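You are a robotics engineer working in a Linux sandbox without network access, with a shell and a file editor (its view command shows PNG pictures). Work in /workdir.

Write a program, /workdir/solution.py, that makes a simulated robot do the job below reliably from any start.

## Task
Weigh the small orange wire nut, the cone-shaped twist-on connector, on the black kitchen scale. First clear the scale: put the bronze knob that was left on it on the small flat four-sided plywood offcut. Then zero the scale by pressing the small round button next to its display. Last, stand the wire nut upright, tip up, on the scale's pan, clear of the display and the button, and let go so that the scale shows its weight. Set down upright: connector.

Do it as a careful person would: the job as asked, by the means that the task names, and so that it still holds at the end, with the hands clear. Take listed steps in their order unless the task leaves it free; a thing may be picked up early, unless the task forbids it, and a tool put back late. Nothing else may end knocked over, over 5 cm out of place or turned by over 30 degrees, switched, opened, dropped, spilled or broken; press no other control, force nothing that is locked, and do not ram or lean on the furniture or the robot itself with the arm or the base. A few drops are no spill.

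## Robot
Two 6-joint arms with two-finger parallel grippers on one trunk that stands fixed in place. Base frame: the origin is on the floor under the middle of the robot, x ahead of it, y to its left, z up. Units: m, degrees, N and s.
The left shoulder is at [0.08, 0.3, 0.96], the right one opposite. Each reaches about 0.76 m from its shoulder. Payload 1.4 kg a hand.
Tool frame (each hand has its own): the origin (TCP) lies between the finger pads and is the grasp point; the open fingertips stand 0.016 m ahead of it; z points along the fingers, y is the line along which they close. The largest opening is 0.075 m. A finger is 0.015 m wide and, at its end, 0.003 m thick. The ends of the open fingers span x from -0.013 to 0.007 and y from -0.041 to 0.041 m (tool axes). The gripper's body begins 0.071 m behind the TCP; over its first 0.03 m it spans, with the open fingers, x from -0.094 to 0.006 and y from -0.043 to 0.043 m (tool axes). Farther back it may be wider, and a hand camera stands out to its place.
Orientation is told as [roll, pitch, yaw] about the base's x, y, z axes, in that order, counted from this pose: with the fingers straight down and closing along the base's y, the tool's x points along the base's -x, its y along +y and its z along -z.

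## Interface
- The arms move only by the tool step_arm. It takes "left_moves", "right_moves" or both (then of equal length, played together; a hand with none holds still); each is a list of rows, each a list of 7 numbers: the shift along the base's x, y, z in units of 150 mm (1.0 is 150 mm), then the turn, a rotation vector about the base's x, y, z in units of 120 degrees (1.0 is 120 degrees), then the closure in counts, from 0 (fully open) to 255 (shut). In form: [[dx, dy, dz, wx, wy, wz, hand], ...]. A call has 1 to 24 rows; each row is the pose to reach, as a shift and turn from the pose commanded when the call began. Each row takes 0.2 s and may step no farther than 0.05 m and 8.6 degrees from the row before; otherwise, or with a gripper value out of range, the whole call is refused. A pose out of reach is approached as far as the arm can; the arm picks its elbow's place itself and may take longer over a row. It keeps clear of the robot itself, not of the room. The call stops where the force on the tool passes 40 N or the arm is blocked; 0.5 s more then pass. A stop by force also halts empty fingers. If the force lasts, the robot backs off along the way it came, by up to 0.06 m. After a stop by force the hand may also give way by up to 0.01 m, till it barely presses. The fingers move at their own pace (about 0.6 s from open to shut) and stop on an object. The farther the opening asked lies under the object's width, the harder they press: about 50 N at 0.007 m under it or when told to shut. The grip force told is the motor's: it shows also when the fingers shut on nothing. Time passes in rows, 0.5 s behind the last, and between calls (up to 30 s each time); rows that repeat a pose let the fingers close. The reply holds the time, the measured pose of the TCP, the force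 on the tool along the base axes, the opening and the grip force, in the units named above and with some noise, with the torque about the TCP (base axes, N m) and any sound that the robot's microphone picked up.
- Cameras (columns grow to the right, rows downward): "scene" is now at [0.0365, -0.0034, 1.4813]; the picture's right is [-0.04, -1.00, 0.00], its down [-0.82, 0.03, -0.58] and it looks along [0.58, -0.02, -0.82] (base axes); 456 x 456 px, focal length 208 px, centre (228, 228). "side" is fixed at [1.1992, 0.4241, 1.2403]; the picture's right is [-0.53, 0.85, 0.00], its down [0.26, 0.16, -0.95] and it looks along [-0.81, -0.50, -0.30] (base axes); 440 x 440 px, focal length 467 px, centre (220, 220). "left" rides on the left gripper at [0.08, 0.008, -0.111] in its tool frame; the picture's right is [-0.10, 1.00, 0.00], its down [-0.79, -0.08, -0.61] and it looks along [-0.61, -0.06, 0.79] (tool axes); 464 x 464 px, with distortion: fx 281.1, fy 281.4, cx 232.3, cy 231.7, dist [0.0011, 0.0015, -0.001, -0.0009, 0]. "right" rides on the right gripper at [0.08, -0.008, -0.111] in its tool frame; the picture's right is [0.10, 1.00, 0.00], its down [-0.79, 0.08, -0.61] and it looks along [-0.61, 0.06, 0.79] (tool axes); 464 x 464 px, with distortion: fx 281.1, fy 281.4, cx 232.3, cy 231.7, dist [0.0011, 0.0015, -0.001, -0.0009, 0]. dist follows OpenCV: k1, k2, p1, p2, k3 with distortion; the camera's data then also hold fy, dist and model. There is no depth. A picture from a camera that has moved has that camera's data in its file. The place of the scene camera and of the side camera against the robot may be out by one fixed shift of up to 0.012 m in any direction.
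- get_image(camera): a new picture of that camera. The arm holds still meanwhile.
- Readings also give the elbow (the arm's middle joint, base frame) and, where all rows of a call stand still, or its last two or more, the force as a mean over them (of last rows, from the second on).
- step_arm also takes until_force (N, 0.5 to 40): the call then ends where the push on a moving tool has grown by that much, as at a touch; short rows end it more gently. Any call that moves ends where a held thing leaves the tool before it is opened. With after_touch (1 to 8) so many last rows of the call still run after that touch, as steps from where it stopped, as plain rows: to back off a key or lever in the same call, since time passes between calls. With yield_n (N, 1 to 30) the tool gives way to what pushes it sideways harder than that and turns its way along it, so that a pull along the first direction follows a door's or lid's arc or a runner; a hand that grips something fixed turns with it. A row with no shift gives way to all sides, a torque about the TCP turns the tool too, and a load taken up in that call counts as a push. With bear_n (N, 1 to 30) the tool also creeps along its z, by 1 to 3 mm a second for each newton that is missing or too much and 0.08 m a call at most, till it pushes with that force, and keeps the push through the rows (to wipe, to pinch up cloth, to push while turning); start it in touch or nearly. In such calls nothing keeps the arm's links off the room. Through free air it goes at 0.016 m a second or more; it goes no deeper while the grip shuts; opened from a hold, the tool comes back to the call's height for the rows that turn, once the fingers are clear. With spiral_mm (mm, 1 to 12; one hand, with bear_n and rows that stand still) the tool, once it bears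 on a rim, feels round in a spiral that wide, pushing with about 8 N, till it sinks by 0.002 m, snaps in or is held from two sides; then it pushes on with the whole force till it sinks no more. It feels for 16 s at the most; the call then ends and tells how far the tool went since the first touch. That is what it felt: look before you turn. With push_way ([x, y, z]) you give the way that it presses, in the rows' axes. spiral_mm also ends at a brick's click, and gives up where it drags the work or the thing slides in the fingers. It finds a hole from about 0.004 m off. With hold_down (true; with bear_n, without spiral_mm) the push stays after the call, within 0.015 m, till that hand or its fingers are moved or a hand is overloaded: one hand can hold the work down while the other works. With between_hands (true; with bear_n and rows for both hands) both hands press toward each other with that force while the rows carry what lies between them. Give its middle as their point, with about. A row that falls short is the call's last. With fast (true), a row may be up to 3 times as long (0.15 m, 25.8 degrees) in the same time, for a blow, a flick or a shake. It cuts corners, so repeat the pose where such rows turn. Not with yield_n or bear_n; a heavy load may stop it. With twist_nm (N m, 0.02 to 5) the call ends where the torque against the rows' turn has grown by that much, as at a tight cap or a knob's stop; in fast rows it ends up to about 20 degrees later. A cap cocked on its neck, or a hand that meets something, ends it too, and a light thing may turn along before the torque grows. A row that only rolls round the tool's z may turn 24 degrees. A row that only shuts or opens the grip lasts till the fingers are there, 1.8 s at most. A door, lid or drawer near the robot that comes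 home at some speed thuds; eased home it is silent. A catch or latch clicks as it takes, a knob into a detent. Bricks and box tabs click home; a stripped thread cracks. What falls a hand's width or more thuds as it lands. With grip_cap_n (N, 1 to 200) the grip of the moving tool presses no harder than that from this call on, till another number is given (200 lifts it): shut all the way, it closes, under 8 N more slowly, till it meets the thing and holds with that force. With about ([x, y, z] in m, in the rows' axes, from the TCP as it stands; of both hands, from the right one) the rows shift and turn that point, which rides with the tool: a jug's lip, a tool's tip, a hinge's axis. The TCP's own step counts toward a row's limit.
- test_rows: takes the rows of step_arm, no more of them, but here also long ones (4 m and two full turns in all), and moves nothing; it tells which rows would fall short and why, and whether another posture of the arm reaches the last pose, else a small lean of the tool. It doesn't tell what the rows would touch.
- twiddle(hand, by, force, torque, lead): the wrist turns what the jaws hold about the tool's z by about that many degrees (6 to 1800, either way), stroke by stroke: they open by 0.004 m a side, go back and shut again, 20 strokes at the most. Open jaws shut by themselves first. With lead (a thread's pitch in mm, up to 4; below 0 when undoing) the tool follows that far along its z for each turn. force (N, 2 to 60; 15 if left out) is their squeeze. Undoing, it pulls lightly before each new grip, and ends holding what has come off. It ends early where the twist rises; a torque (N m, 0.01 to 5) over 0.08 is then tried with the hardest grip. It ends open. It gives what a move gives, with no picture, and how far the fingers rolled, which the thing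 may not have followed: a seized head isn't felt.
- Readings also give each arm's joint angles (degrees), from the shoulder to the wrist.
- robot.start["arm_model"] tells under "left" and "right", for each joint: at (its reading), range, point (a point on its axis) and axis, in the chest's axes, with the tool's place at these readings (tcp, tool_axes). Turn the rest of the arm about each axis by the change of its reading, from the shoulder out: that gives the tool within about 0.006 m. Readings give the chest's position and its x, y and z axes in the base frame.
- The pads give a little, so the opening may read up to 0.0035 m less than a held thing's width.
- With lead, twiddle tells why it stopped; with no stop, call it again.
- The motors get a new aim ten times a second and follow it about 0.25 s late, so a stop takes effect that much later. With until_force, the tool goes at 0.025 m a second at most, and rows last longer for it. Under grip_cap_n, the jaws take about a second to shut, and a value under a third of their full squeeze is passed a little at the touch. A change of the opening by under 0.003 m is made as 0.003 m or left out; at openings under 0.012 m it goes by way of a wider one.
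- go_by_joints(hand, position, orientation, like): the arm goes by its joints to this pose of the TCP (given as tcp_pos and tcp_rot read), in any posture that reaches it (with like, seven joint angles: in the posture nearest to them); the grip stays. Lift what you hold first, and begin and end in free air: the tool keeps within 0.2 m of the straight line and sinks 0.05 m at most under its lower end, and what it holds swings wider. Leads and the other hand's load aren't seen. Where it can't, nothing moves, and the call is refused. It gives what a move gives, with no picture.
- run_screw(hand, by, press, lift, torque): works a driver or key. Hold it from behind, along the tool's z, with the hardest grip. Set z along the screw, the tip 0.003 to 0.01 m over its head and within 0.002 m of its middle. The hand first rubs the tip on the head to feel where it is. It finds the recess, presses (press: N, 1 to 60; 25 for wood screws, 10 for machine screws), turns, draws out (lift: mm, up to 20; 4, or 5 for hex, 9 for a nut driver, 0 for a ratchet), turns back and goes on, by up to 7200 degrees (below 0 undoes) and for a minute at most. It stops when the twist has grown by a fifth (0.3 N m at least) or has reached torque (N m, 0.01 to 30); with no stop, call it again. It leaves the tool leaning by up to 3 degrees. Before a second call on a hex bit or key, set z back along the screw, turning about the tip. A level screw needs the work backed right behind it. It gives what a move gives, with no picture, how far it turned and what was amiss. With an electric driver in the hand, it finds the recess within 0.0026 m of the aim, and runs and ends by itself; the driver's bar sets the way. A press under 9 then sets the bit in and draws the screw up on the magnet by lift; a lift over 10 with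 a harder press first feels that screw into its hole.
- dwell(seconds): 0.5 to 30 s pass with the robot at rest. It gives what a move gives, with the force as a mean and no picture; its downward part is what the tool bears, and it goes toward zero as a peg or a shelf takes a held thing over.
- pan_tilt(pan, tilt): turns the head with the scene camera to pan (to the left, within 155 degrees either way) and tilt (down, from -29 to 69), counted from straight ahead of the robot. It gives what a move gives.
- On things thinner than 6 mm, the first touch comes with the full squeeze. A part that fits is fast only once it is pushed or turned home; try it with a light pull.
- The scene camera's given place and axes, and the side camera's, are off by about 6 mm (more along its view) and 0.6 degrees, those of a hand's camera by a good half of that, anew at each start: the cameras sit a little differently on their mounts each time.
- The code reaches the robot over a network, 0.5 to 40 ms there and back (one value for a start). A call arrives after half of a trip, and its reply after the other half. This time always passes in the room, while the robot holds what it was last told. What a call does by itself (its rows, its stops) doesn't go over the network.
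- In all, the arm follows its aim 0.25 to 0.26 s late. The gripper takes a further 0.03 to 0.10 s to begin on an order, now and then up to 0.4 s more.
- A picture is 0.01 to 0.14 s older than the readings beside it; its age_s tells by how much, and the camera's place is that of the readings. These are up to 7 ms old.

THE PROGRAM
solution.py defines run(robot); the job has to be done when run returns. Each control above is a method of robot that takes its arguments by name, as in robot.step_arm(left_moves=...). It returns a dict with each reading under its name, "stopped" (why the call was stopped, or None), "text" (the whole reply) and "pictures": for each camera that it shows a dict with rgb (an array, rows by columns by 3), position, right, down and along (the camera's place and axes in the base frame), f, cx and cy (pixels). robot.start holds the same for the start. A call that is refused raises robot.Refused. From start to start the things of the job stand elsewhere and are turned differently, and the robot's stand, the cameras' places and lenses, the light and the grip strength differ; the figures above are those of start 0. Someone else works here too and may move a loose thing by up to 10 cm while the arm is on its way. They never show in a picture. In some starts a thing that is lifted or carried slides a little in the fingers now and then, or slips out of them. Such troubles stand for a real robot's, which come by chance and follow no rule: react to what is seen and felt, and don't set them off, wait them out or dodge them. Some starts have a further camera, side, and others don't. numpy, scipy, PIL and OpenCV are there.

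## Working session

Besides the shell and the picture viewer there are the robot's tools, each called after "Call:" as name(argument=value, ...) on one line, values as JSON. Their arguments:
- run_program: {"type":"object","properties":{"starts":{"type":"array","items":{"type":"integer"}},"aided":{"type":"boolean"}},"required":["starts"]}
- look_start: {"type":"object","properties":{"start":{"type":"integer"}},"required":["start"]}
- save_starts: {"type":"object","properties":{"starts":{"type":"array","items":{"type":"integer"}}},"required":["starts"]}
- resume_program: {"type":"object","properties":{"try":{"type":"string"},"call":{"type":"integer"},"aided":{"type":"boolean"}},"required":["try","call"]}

Start 0 reads:
t: 0.0
left_tcp_pos: [0.3984, 0.2996, 0.8855]
left_tcp_rot: [0.5, -0.4, -0.6]
left_contact_force: [0.6, -0.3, 0.0]
left_torque: [0.05, 0.0, 0.0]
left_finger_gap: 0.075
left_finger_force: 0.1
left_joint angles: [0.3, 26.6, 0.0, 93.2, 59.8, 90.5, -0.2]
left_elbow: [0.198, 0.2989, 1.1959]
right_tcp_pos: [0.3974, -0.3002, 0.8845]
right_tcp_rot: [-0.4, 0.0, 0.5]
right_contact_force: [0.6, 0.5, -0.2]
right_torque: [0.02, 0.03, -0.03]
right_finger_gap: 0.075
right_finger_force: 0.1
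right_joint angles: [0.2, 26.8, 0.0, 93.3, 59.9, 90.4, -0.3]
right_elbow: [0.1989, -0.3, 1.1961]
chest position: [0.0, 0.0002, 0.9599]
chest axes: [[1.0, 0.0, 0.0], [0.0, 1.0, 0.0], [0.0, 0.0, 1.0]]
head pan, tilt: [-2.4, 54.8]
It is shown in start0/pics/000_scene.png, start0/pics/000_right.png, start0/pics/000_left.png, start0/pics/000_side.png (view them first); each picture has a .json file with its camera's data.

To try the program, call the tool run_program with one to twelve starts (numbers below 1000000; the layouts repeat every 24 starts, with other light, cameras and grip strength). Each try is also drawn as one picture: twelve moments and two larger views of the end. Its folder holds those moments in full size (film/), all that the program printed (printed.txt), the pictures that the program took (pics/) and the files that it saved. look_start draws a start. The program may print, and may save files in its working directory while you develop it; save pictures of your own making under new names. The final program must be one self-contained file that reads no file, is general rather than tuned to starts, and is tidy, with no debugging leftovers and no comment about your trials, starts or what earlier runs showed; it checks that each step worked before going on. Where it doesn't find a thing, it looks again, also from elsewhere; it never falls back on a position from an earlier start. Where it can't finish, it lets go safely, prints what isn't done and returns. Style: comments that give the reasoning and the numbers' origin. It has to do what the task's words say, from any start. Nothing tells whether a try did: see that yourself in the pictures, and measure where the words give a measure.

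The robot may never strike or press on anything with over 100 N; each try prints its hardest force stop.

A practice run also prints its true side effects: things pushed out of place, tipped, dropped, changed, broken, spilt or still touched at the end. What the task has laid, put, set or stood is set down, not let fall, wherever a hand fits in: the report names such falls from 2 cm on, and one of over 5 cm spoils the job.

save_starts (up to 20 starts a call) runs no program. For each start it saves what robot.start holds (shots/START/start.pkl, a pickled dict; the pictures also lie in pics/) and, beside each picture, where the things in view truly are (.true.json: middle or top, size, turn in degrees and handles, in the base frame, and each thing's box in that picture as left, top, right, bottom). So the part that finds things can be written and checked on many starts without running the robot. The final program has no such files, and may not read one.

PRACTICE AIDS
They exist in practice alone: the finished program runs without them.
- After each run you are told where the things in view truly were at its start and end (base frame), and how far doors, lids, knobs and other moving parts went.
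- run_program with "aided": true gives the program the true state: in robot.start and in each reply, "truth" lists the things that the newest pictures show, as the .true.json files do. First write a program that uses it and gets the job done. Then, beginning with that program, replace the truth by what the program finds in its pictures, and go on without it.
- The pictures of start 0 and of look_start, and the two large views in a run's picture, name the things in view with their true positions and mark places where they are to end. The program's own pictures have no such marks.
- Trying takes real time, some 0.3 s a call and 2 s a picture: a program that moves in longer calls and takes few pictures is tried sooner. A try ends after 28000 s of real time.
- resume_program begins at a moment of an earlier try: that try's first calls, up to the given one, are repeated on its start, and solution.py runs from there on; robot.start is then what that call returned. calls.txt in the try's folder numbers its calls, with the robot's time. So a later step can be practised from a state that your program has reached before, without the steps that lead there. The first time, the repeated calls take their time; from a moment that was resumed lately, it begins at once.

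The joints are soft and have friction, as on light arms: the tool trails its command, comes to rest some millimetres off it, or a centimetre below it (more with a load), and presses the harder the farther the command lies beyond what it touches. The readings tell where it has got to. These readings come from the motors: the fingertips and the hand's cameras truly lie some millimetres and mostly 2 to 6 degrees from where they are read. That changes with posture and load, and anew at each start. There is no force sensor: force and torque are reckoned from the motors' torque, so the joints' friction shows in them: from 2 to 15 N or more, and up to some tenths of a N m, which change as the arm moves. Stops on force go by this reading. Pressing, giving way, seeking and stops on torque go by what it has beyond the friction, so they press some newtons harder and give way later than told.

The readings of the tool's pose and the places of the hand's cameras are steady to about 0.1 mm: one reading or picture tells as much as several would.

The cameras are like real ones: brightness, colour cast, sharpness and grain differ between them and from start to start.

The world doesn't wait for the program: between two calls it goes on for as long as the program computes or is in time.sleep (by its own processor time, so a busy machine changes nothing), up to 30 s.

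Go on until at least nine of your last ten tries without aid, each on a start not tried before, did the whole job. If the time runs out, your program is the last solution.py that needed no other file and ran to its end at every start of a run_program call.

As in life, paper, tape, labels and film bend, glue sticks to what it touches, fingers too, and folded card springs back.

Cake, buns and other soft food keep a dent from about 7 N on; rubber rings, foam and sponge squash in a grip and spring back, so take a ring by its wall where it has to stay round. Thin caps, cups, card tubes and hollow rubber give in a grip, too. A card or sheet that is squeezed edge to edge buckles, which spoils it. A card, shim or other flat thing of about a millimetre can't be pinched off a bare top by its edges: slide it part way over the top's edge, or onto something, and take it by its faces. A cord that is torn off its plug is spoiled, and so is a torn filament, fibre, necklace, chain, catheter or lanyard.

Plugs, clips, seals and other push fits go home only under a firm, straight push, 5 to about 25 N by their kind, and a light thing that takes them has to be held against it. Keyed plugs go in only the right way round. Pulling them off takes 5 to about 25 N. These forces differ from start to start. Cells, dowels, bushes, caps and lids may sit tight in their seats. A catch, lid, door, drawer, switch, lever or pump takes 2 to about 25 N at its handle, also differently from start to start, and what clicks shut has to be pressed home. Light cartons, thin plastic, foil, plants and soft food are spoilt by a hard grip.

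```bash
cd /workdir; ls -laR . | head -50; cat start0/pics/*.json; python3 -V; nproc; free -g; pip list 2>/dev/null
```

```text
.:
total 16
drwxr-xr-x  4 agent agent 4096 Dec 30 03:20 .
drwxr-xr-x 22 root  root  4096 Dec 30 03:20 ..
drwxr-xr-x  2 agent agent 4096 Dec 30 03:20 pics
drwxr-xr-x  3 agent agent 4096 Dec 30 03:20 start0

./pics:
total 8
drwxr-xr-x 2 agent agent 4096 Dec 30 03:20 .
drwxr-xr-x 4 agent agent 4096 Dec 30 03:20 ..

./start0:
total 12
drwxr-xr-x 3 agent agent 4096 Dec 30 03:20 .
drwxr-xr-x 4 agent agent 4096 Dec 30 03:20 ..
drwxr-xr-x 2 agent agent 4096 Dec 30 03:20 pics

./start0/pics:
total 1100
drwxr-xr-x 2 agent agent   4096 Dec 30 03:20 .
drwxr-xr-x 3 agent agent   4096 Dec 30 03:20 ..
-rw-r--r-- 1 agent agent    276 Jan  1  1970 000_left.json
-rw-r--r-- 1 agent agent 252580 Jan  1  1970 000_left.png
-rw-r--r-- 1 agent agent    277 Jan  1  1970 000_right.json
-rw-r--r-- 1 agent agent 220032 Jan  1  1970 000_right.png
-rw-r--r-- 1 agent agent    200 Jan  1  1970 000_scene.json
-rw-r--r-- 1 agent agent 324759 Jan  1  1970 000_scene.png
-rw-r--r-- 1 agent agent    198 Jan  1  1970 000_side.json
-rw-r--r-- 1 agent agent 297527 Jan  1  1970 000_side.png
{"position": [0.3178, 0.3073, 0.9955], "right": [0.1075, 0.9942, 0.0093], "down": [0.7814, -0.0903, 0.6175], "along": [0.6147, -0.0592, -0.7866], "f": 281.1, "cx": 232.3, "cy": 231.7, "fy": 281.4, "dist": [0.0011, 0.0015, -0.001, -0.0009, 0], "model": "radial", "age_s": 0.03}{"position": [0.3151, -0.309, 0.9948], "right": [-0.1066, 0.9943, -0.0068], "down": [0.7856, 0.0884, 0.6123], "along": [0.6095, 0.0599, -0.7905], "f": 281.1, "cx": 232.3, "cy": 231.7, "fy": 281.4, "dist": [0.0011, 0.0015, -0.001, -0.0009, 0], "model": "radial", "age_s": 0.036}{"position": [0.0365, -0.0034, 1.4813], "right": [-0.0412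, -0.9992, 0.0], "down": [-0.8166, 0.0337, -0.5762], "along": [0.5757, -0.0237, -0.8173], "f": 207.9, "cx": 228.0, "cy": 228.0, "age_s": 0.029}{"position": [1.1992, 0.4241, 1.2403], "right": [-0.5255, 0.8508, 0.0], "down": [0.2564, 0.1584, -0.9535], "along": [-0.8112, -0.5011, -0.3014], "f": 466.6, "cx": 220.0, "cy": 220.0, "age_s": 0.065}Python 3.13.15
2
               total        used        free      shared  buff/cache   available
Mem:               3           0           3           0           0           3
Swap:              0           0           0
```

View /workdir/start0/pics/000_scene.png

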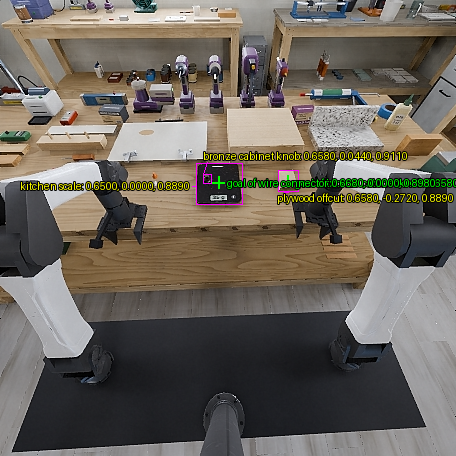

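View /workdir/start0/pics/000_right.png

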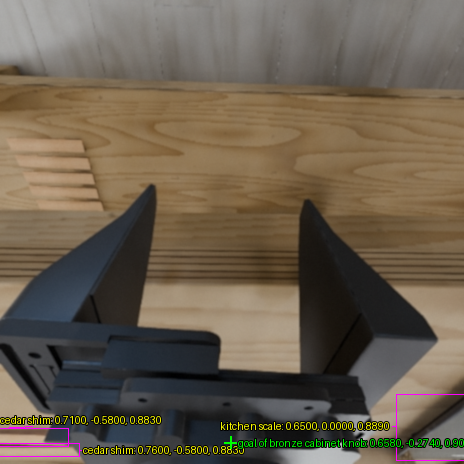

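View /workdir/start0/pics/000_left.png

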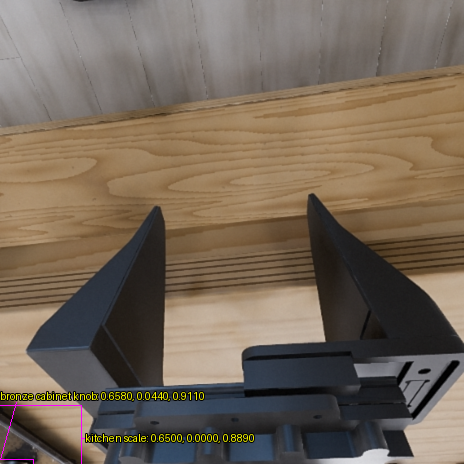

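View /workdir/start0/pics/000_side.png

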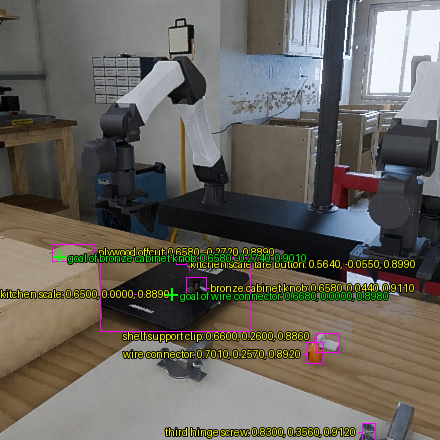

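Call:
save_starts(starts=[0,1,2,3,4,5,6,7,8,9,10,11,12,13,14,15,16,17,18,19])

```text
shots/0: start.pkl, pics/000_scene.true.json, pics/000_right.true.json, pics/000_left.true.json, pics/000_side.true.json
shots/1: start.pkl, pics/000_scene.true.json, pics/000_right.true.json, pics/000_left.true.json, pics/000_side.true.json
shots/2: start.pkl, pics/000_scene.true.json, pics/000_right.true.json, pics/000_left.true.json, pics/000_side.true.json
shots/3: start.pkl, pics/000_scene.true.json, pics/000_right.true.json, pics/000_left.true.json, pics/000_side.true.json
shots/4: start.pkl, pics/000_scene.true.json, pics/000_right.true.json, pics/000_left.true.json, pics/000_side.true.json
shots/5: start.pkl, pics/000_scene.true.json, pics/000_right.true.json, pics/000_left.true.json, pics/000_side.true.json
shots/6: start.pkl, pics/000_scene.true.json, pics/000_right.true.json, pics/000_left.true.json, pics/000_side.true.json
shots/7: start.pkl, pics/000_scene.true.json, pics/000_right.true.json, pics/000_left.true.json, pics/000_side.true.json
shots/8: start.pkl, pics/000_scene.true.json, pics/000_right.true.json, pics/000_left.true.json, pics/000_side.true.json
shots/9: start.pkl, pics/000_scene.true.json, pics/000_right.true.json, pics/000_left.true.json, pics/000_side.true.json
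shots/10: start.pkl, pics/000_scene.true.json, pics/000_right.true.json, pics/000_left.true.json, pics/000_side.true.json
shots/11: start.pkl, pics/000_scene.true.json, pics/000_right.true.json, pics/000_left.true.json, pics/000_side.true.json
shots/12: start.pkl, pics/000_scene.true.json, pics/000_right.true.json, pics/000_left.true.json, pics/000_side.true.json
shots/13: start.pkl, pics/000_scene.true.json, pics/000_right.true.json, pics/000_left.true.json, pics/000_side.true.json
shots/14: start.pkl, pics/000_scene.true.json, pics/000_right.true.json, pics/000_left.true.json, pics/000_side.true.json
shots/15: start.pkl, pics/000_scene.true.json, pics/000_right.true.json, pics/000_left.true.json, pics/000_side.true.json
shots/16: start.pkl, pics/000_scene.true.json, pics/000_right.true.json, pics/000_left.true.json, pics/000_side.true.json
shots/17: start.pkl, pics/000_scene.true.json, pics/000_right.true.json, pics/000_left.true.json, pics/000_side.true.json
shots/18: start.pkl, pics/000_scene.true.json, pics/000_right.true.json, pics/000_left.true.json, pics/000_side.true.json
shots/19: start.pkl, pics/000_scene.true.json, pics/000_right.true.json, pics/000_left.true.json, pics/000_side.true.json
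```

```bash
cd /workdir; python3 -c "
import numpy, scipy, cv2, PIL
print(numpy.__version__, scipy.__version__, cv2.__version__, PIL.__version__)"; ls -R shots | head -40; which gcc g++; python3 -c "import torch" ; python3 -c "import sklearn"; python3 -c "import matplotlib"
```

```text
2.3.5 1.16.1 4.12.0 12.3.0
shots:
0
1
10
11
12
13
14
15
16
17
18
19
2
3
4
5
6
7
8
9

shots/0:
pics
start.pkl

shots/0/pics:
000_left.json
000_left.png
000_left.true.json
000_right.json
000_right.png
000_right.true.json
000_scene.json
000_scene.png
000_scene.true.json
000_side.json
000_side.png
000_side.true.json
which: no gcc in (/usr/local/sbin:/usr/local/bin:/usr/sbin:/usr/bin:/sbin:/bin)
which: no g++ in (/usr/local/sbin:/usr/local/bin:/usr/sbin:/usr/bin:/sbin:/bin)
Traceback (most recent call last):
  File "<string>", line 1, in <module>
    import torch
ModuleNotFoundError: No module named 'torch'
Traceback (most recent call last):
  File "<string>", line 1, in <module>
    import sklearn
ModuleNotFoundError: No module named 'sklearn'
Traceback (most recent call last):
  File "<string>", line 1, in <module>
    import matplotlib
ModuleNotFoundError: No module named 'matplotlib'
```

Call:
save_starts(starts=[20,21,22,23,24,25,26,27,28,29,30,31,32,33,34,35,36,37,38,39])

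```text
shots/20: start.pkl, pics/000_scene.true.json, pics/000_right.true.json, pics/000_left.true.json, pics/000_side.true.json
shots/21: start.pkl, pics/000_scene.true.json, pics/000_right.true.json, pics/000_left.true.json, pics/000_side.true.json
shots/22: start.pkl, pics/000_scene.true.json, pics/000_right.true.json, pics/000_left.true.json, pics/000_side.true.json
shots/23: start.pkl, pics/000_scene.true.json, pics/000_right.true.json, pics/000_left.true.json, pics/000_side.true.json
shots/24: start.pkl, pics/000_scene.true.json, pics/000_right.true.json, pics/000_left.true.json, pics/000_side.true.json
shots/25: start.pkl, pics/000_scene.true.json, pics/000_right.true.json, pics/000_left.true.json, pics/000_side.true.json
shots/26: start.pkl, pics/000_scene.true.json, pics/000_right.true.json, pics/000_left.true.json, pics/000_side.true.json
shots/27: start.pkl, pics/000_scene.true.json, pics/000_right.true.json, pics/000_left.true.json, pics/000_side.true.json
shots/28: start.pkl, pics/000_scene.true.json, pics/000_right.true.json, pics/000_left.true.json, pics/000_side.true.json
shots/29: start.pkl, pics/000_scene.true.json, pics/000_right.true.json, pics/000_left.true.json, pics/000_side.true.json
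shots/30: start.pkl, pics/000_scene.true.json, pics/000_right.true.json, pics/000_left.true.json, pics/000_side.true.json
shots/31: start.pkl, pics/000_scene.true.json, pics/000_right.true.json, pics/000_left.true.json, pics/000_side.true.json
shots/32: start.pkl, pics/000_scene.true.json, pics/000_right.true.json, pics/000_left.true.json, pics/000_side.true.json
shots/33: start.pkl, pics/000_scene.true.json, pics/000_right.true.json, pics/000_left.true.json, pics/000_side.true.json
shots/34: start.pkl, pics/000_scene.true.json, pics/000_right.true.json, pics/000_left.true.json, pics/000_side.true.json
shots/35: start.pkl, pics/000_scene.true.json, pics/000_right.true.json, pics/000_left.true.json, pics/000_side.true.json
shots/36: start.pkl, pics/000_scene.true.json, pics/000_right.true.json, pics/000_left.true.json, pics/000_side.true.json
shots/37: start.pkl, pics/000_scene.true.json, pics/000_right.true.json, pics/000_left.true.json, pics/000_side.true.json
shots/38: start.pkl, pics/000_scene.true.json, pics/000_right.true.json, pics/000_left.true.json, pics/000_side.true.json
shots/39: start.pkl, pics/000_scene.true.json, pics/000_right.true.json, pics/000_left.true.json, pics/000_side.true.json
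```

```bash
cd /workdir; for c in scene side left right; do echo $c; cat shots/0/pics/000_$c.true.json; echo; done; python3 -c "
import pickle
s=pickle.load(open('shots/0/start.pkl','rb'))
for k,v in s.items():
    if k!='pictures': print(k,repr(v))
for k,v in s['pictures'].items():
    print(k,{a:(b if a!='rgb' else b.shape) for a,b in v.items()})
"
```

```text
scene
{"time_s": 0.0, "things": [{"name": "bronze cabinet knob", "centre": [0.658, 0.044, 0.911], "size": [0.032, 0.032, 0.027], "yaw": 164.0, "tilt": 0, "foot_top_z": [0.898, 0.925], "box": [203, 174, 211, 183]}, {"name": "plywood offcut", "centre": [0.658, -0.272, 0.889], "size": [0.1, 0.075, 0.018], "yaw": 1.0, "tilt": 0, "foot_top_z": [0.88, 0.898], "box": [278, 170, 298, 191]}, {"name": "kitchen scale tare button", "centre": [0.564, -0.055, 0.899], "handles": [[0.564, -0.055, 0.901]], "moves": "slides", "axis": [0.0, 0.0, -1.0], "now": -0.0, "shut_open": [0.0, 0.002]}, {"name": "wire connector", "centre": [0.701, 0.257, 0.892], "size": [0.016, 0.016, 0.025], "yaw": 124.0, "tilt": 0, "foot_top_z": [0.88, 0.905]}, {"name": "kitchen scale pan", "top": [0.668, 0.0, 0.898], "size": [0.146, 0.14], "yaw": -90.0}, {"name": "shelf support clip", "centre": [0.66, 0.26, 0.886], "size": [0.028, 0.02, 0.012], "yaw": 90.0, "tilt": 0, "foot_top_z": [0.88, 0.892]}, {"name": "kitchen scale", "centre": [0.65, 0.0, 0.889], "size": [0.17, 0.22, 0.018], "yaw": -90.0, "tilt": 0, "foot_top_z": [0.88, 0.898], "box": [196, 163, 242, 204]}, {"name": "cedar shim", "centre": [0.71, -0.58, 0.883], "size": [0.2, 0.034, 0.007], "yaw": 88.0, "tilt": 0, "foot_top_z": [0.88, 0.887]}, {"name": "third hinge screw", "centre": [0.83, 0.356, 0.912], "moves": "slides", "axis": [0.0, 0.0, -1.0], "now": 0.0, "shut_open": [0.0, 0.014]}, {"name": "cedar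 shim", "centre": [0.76, -0.58, 0.883], "size": [0.2, 0.034, 0.007], "yaw": 93.0, "tilt": 0, "foot_top_z": [0.88, 0.887]}]}
side
{"time_s": 0.0, "things": [{"name": "bronze cabinet knob", "centre": [0.658, 0.044, 0.911], "size": [0.032, 0.032, 0.027], "yaw": 164.0, "tilt": 0, "foot_top_z": [0.898, 0.925], "box": [186, 277, 206, 298]}, {"name": "plywood offcut", "centre": [0.658, -0.272, 0.889], "size": [0.1, 0.075, 0.018], "yaw": 1.0, "tilt": 0, "foot_top_z": [0.88, 0.898], "box": [52, 244, 94, 261]}, {"name": "kitchen scale tare button", "centre": [0.564, -0.055, 0.899], "handles": [[0.564, -0.055, 0.901]], "moves": "slides", "axis": [0.0, 0.0, -1.0], "now": -0.0, "shut_open": [0.0, 0.002], "box": [176, 259, 186, 264]}, {"name": "wire connector", "centre": [0.701, 0.257, 0.892], "size": [0.016, 0.016, 0.025], "yaw": 124.0, "tilt": 0, "foot_top_z": [0.88, 0.905], "box": [307, 342, 323, 363]}, {"name": "kitchen scale pan", "top": [0.668, 0.0, 0.898], "size": [0.146, 0.14], "yaw": -90.0}, {"name": "shelf support clip", "centre": [0.66, 0.26, 0.886], "size": [0.028, 0.02, 0.012], "yaw": 90.0, "tilt": 0, "foot_top_z": [0.88, 0.892], "box": [316, 333, 339, 352]}, {"name": "kitchen scale", "centre": [0.65, 0.0, 0.889], "size": [0.17, 0.22, 0.018], "yaw": -90.0, "tilt": 0, "foot_top_z": [0.88, 0.898], "box": [100, 257, 250, 331]}, {"name": "cedar shim", "centre": [0.71, -0.58, 0.883], "size": [0.2, 0.034, 0.007], "yaw": 88.0, "tilt": 0, "foot_top_z": [0.88, 0.887]}, {"name": "third hinge screw", "centre": [0.83, 0.356, 0.912], "moves": "slides", "axis": [0.0, 0.0, -1.0], "now": 0.0, "shut_open": [0.0, 0.014], "box": [362, 423, 375, 440]}, {"name": "cedar shim", "centre": [0.76, -0.58, 0.883], "size": [0.2, 0.034, 0.007], "yaw": 93.0, "tilt": 0, "foot_top_z": [0.88, 0.887]}]}
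left
{"time_s": 0.0, "things": [{"name": "bronze cabinet knob", "centre": [0.658, 0.044, 0.911], "size": [0.032, 0.032, 0.027], "yaw": 164.0, "tilt": 0, "foot_top_z": [0.898, 0.925], "box": [-1, 459, 33, 467]}, {"name": "plywood offcut", "centre": [0.658, -0.272, 0.889], "size": [0.1, 0.075, 0.018], "yaw": 1.0, "tilt": 0, "foot_top_z": [0.88, 0.898]}, {"name": "kitchen scale tare button", "centre": [0.564, -0.055, 0.899], "handles": [[0.564, -0.055, 0.901]], "moves": "slides", "axis": [0.0, 0.0, -1.0], "now": -0.0, "shut_open": [0.0, 0.002]}, {"name": "wire connector", "centre": [0.701, 0.257, 0.892], "size": [0.016, 0.016, 0.025], "yaw": 124.0, "tilt": 0, "foot_top_z": [0.88, 0.905]}, {"name": "kitchen scale pan", "top": [0.668, 0.0, 0.898], "size": [0.146, 0.14], "yaw": -90.0}, {"name": "shelf support clip", "centre": [0.66, 0.26, 0.886], "size": [0.028, 0.02, 0.012], "yaw": 90.0, "tilt": 0, "foot_top_z": [0.88, 0.892]}, {"name": "kitchen scale", "centre": [0.65, 0.0, 0.889], "size": [0.17, 0.22, 0.018], "yaw": -90.0, "tilt": 0, "foot_top_z": [0.88, 0.898], "box": [-4, 405, 81, 467]}, {"name": "cedar shim", "centre": [0.71, -0.58, 0.883], "size": [0.2, 0.034, 0.007], "yaw": 88.0, "tilt": 0, "foot_top_z": [0.88, 0.887]}, {"name": "third hinge screw", "centre": [0.83, 0.356, 0.912], "moves": "slides", "axis": [0.0, 0.0, -1.0], "now": 0.0, "shut_open": [0.0, 0.014]}, {"name": "cedar shim", "centre": [0.76, -0.58, 0.883], "size": [0.2, 0.034, 0.007], "yaw": 93.0, "tilt": 0, "foot_top_z": [0.88, 0.887]}]}
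right
{"time_s": 0.0, "things": [{"name": "bronze cabinet knob", "centre": [0.658, 0.044, 0.911], "size": [0.032, 0.032, 0.027], "yaw": 164.0, "tilt": 0, "foot_top_z": [0.898, 0.925]}, {"name": "plywood offcut", "centre": [0.658, -0.272, 0.889], "size": [0.1, 0.075, 0.018], "yaw": 1.0, "tilt": 0, "foot_top_z": [0.88, 0.898]}, {"name": "kitchen scale tare button", "centre": [0.564, -0.055, 0.899], "handles": [[0.564, -0.055, 0.901]], "moves": "slides", "axis": [0.0, 0.0, -1.0], "now": -0.0, "shut_open": [0.0, 0.002]}, {"name": "wire connector", "centre": [0.701, 0.257, 0.892], "size": [0.016, 0.016, 0.025], "yaw": 124.0, "tilt": 0, "foot_top_z": [0.88, 0.905]}, {"name": "kitchen scale pan", "top": [0.668, 0.0, 0.898], "size": [0.146, 0.14], "yaw": -90.0}, {"name": "shelf support clip", "centre": [0.66, 0.26, 0.886], "size": [0.028, 0.02, 0.012], "yaw": 90.0, "tilt": 0, "foot_top_z": [0.88, 0.892]}, {"name": "kitchen scale", "centre": [0.65, 0.0, 0.889], "size": [0.17, 0.22, 0.018], "yaw": -90.0, "tilt": 0, "foot_top_z": [0.88, 0.898], "box": [396, 394, 467, 460]}, {"name": "cedar shim", "centre": [0.71, -0.58, 0.883], "size": [0.2, 0.034, 0.007], "yaw": 88.0, "tilt": 0, "foot_top_z": [0.88, 0.887], "box": [-4, 428, 68, 446]}, {"name": "third hinge screw", "centre": [0.83, 0.356, 0.912], "moves": "slides", "axis": [0.0, 0.0, -1.0], "now": 0.0, "shut_open": [0.0, 0.014]}, {"name": "cedar shim", "centre": [0.76, -0.58, 0.883], "size": [0.2, 0.034, 0.007], "yaw": 93.0, "tilt": 0, "foot_top_z": [0.88, 0.887], "box": [-4, 443, 79, 456]}]}
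stopped None
text 't: 0.0\nleft_tcp_pos: [0.3984, 0.2996, 0.8855]\nleft_tcp_rot: [0.5, -0.4, -0.6]\nleft_contact_force: [0.6, -0.3, 0.0]\nleft_torque: [0.05, 0.0, 0.0]\nleft_finger_gap: 0.075\nleft_finger_force: 0.1\nleft_joint angles: [0.3, 26.6, 0.0, 93.2, 59.8, 90.5, -0.2]\nleft_elbow: [0.198, 0.2989, 1.1959]\nright_tcp_pos: [0.3974, -0.3002, 0.8845]\nright_tcp_rot: [-0.4, 0.0, 0.5]\nright_contact_force: [0.6, 0.5, -0.2]\nright_torque: [0.02, 0.03, -0.03]\nright_finger_gap: 0.075\nright_finger_force: 0.1\nright_joint angles: [0.2, 26.8, 0.0, 93.3, 59.9, 90.4, -0.3]\nright_elbow: [0.1989, -0.3, 1.1961]\nchest position: [0.0, 0.0002, 0.9599]\nchest axes: [[1.0, 0.0, 0.0], [0.0, 1.0, 0.0], [0.0, 0.0, 1.0]]\nhead pan, tilt: [-2.4, 54.8]'
t 0.0
left_tcp_pos [0.3984, 0.2996, 0.8855]
left_tcp_rot [0.5, -0.4, -0.6]
left_contact_force [0.6, -0.3, 0.0]
left_torque [0.05, 0.0, 0.0]
left_finger_gap 0.075
left_finger_force 0.1
left_joint angles [0.3, 26.6, 0.0, 93.2, 59.8, 90.5, -0.2]
left_elbow [0.198, 0.2989, 1.1959]
right_tcp_pos [0.3974, -0.3002, 0.8845]
right_tcp_rot [-0.4, 0.0, 0.5]
right_contact_force [0.6, 0.5, -0.2]
right_torque [0.02, 0.03, -0.03]
right_finger_gap 0.075
right_finger_force 0.1
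right_joint angles [0.2, 26.8, 0.0, 93.3, 59.9, 90.4, -0.3]
right_elbow [0.1989, -0.3, 1.1961]
chest position [0.0, 0.0002, 0.9599]
chest axes [[1.0, 0.0, 0.0], [0.0, 1.0, 0.0], [0.0, 0.0, 1.0]]
head pan, tilt [-2.4, 54.8]
arm_model {'left': {'at': [0.33, 26.63, 0.0, 93.19, 59.75, 90.5, -0.23], 'range': [[-148.0, 173.0], [-88.0, 118.0], [0.0, 0.0], [2.0, 175.0], [-88.0, 88.0], [2.0, 178.0], [-118.0, 118.0]], 'point': [[0.06, 0.3, -0.0409], [0.08, 0.2999, 0.0], [0.08, 0.2999, 0.0], [0.1983, 0.2992, 0.236], [0.4407, 0.2978, 0.1662], [0.4808, 0.2975, 0.0925], [0.4415, 0.2981, 0.0569]], 'axis': [[0.0, 0.0, -1.0], [0.0058, 1.0, 0.0], [0.0, 0.0, 0.0], [0.0058, 1.0, 0.0], [0.0058, 1.0, 0.0], [1.0, -0.0058, 0.0075], [-0.0075, -0.0086, 0.9999]], 'slides': [False, False, False, False, False, False, False], 'tcp': [0.3985, 0.2996, -0.0744], 'tool_axes': [[-0.9999, 0.0099, -0.0075], [0.0098, 0.9999, 0.0087], [0.0075, 0.0086, -0.9999]]}, 'right': {'at': [0.18, 26.82, 0.0, 93.26, 59.87, 90.39, -0.35], 'range': [[-148.0, 173.0], [-88.0, 118.0], [0.0, 0.0], [2.0, 175.0], [-88.0, 88.0], [2.0, 178.0], [-118.0, 118.0]], 'point': [[0.06, -0.3, -0.0409], [0.08, -0.2999, 0.0], [0.08, -0.2999, 0.0], [0.1991, -0.2995, 0.2356], [0.4412, -0.2988, 0.1647], [0.4808, -0.2987, 0.0908], [0.4413, -0.299, 0.0554]], 'axis': [[0.0, 0.0, 1.0], [-0.0032, 1.0, 0.0], [0.0, 0.0, 0.0], [-0.0032, 1.0, 0.0], [-0.0032, 1.0, 0.0], [-1.0, -0.0032, -0.0009], [0.0009, -0.0068, -1.0]], 'slides': [False, False, False, False, False, False, False], 'tcp': [0.3974, -0.3003, -0.0756], 'tool_axes': [[-1.0, -0.0092, -0.0009], [-0.0092, 0.9999, -0.0068], [0.0009, -0.0068, -1.0]]}}
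scene {'position': array([ 0.0365, -0.0034,  1.4813]), 'right': array([-0.0412, -0.9992,  0.    ]), 'down': array([-0.8166,  0.0337, -0.5762]), 'along': array([ 0.5757, -0.0237, -0.8173]), 'f': 207.9, 'cx': 228.0, 'cy': 228.0, 'age_s': 0.029, 'rgb': (456, 456, 3)}
right {'position': array([ 0.3151, -0.309 ,  0.9948]), 'right': array([-0.1066,  0.9943, -0.0068]), 'down': array([0.7856, 0.0884, 0.6123]), 'along': array([ 0.6095,  0.0599, -0.7905]), 'f': 281.1, 'cx': 232.3, 'cy': 231.7, 'fy': 281.4, 'dist': array([ 0.0011,  0.0015, -0.001 , -0.0009,  0.    ]), 'model': 'radial', 'age_s': 0.036, 'rgb': (464, 464, 3)}
left {'position': array([0.3178, 0.3073, 0.9955]), 'right': array([0.1075, 0.9942, 0.0093]), 'down': array([ 0.7814, -0.0903,  0.6175]), 'along': array([ 0.6147, -0.0592, -0.7866]), 'f': 281.1, 'cx': 232.3, 'cy': 231.7, 'fy': 281.4, 'dist': array([ 0.0011,  0.0015, -0.001 , -0.0009,  0.    ]), 'model': 'radial', 'age_s': 0.03, 'rgb': (464, 464, 3)}
side {'position': array([1.1992, 0.4241, 1.2403]), 'right': array([-0.5255,  0.8508,  0.    ]), 'down': array([ 0.2564,  0.1584, -0.9535]), 'along': array([-0.8112, -0.5011, -0.3014]), 'f': 466.6, 'cx': 220.0, 'cy': 220.0, 'age_s': 0.065, 'rgb': (440, 440, 3)}
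```

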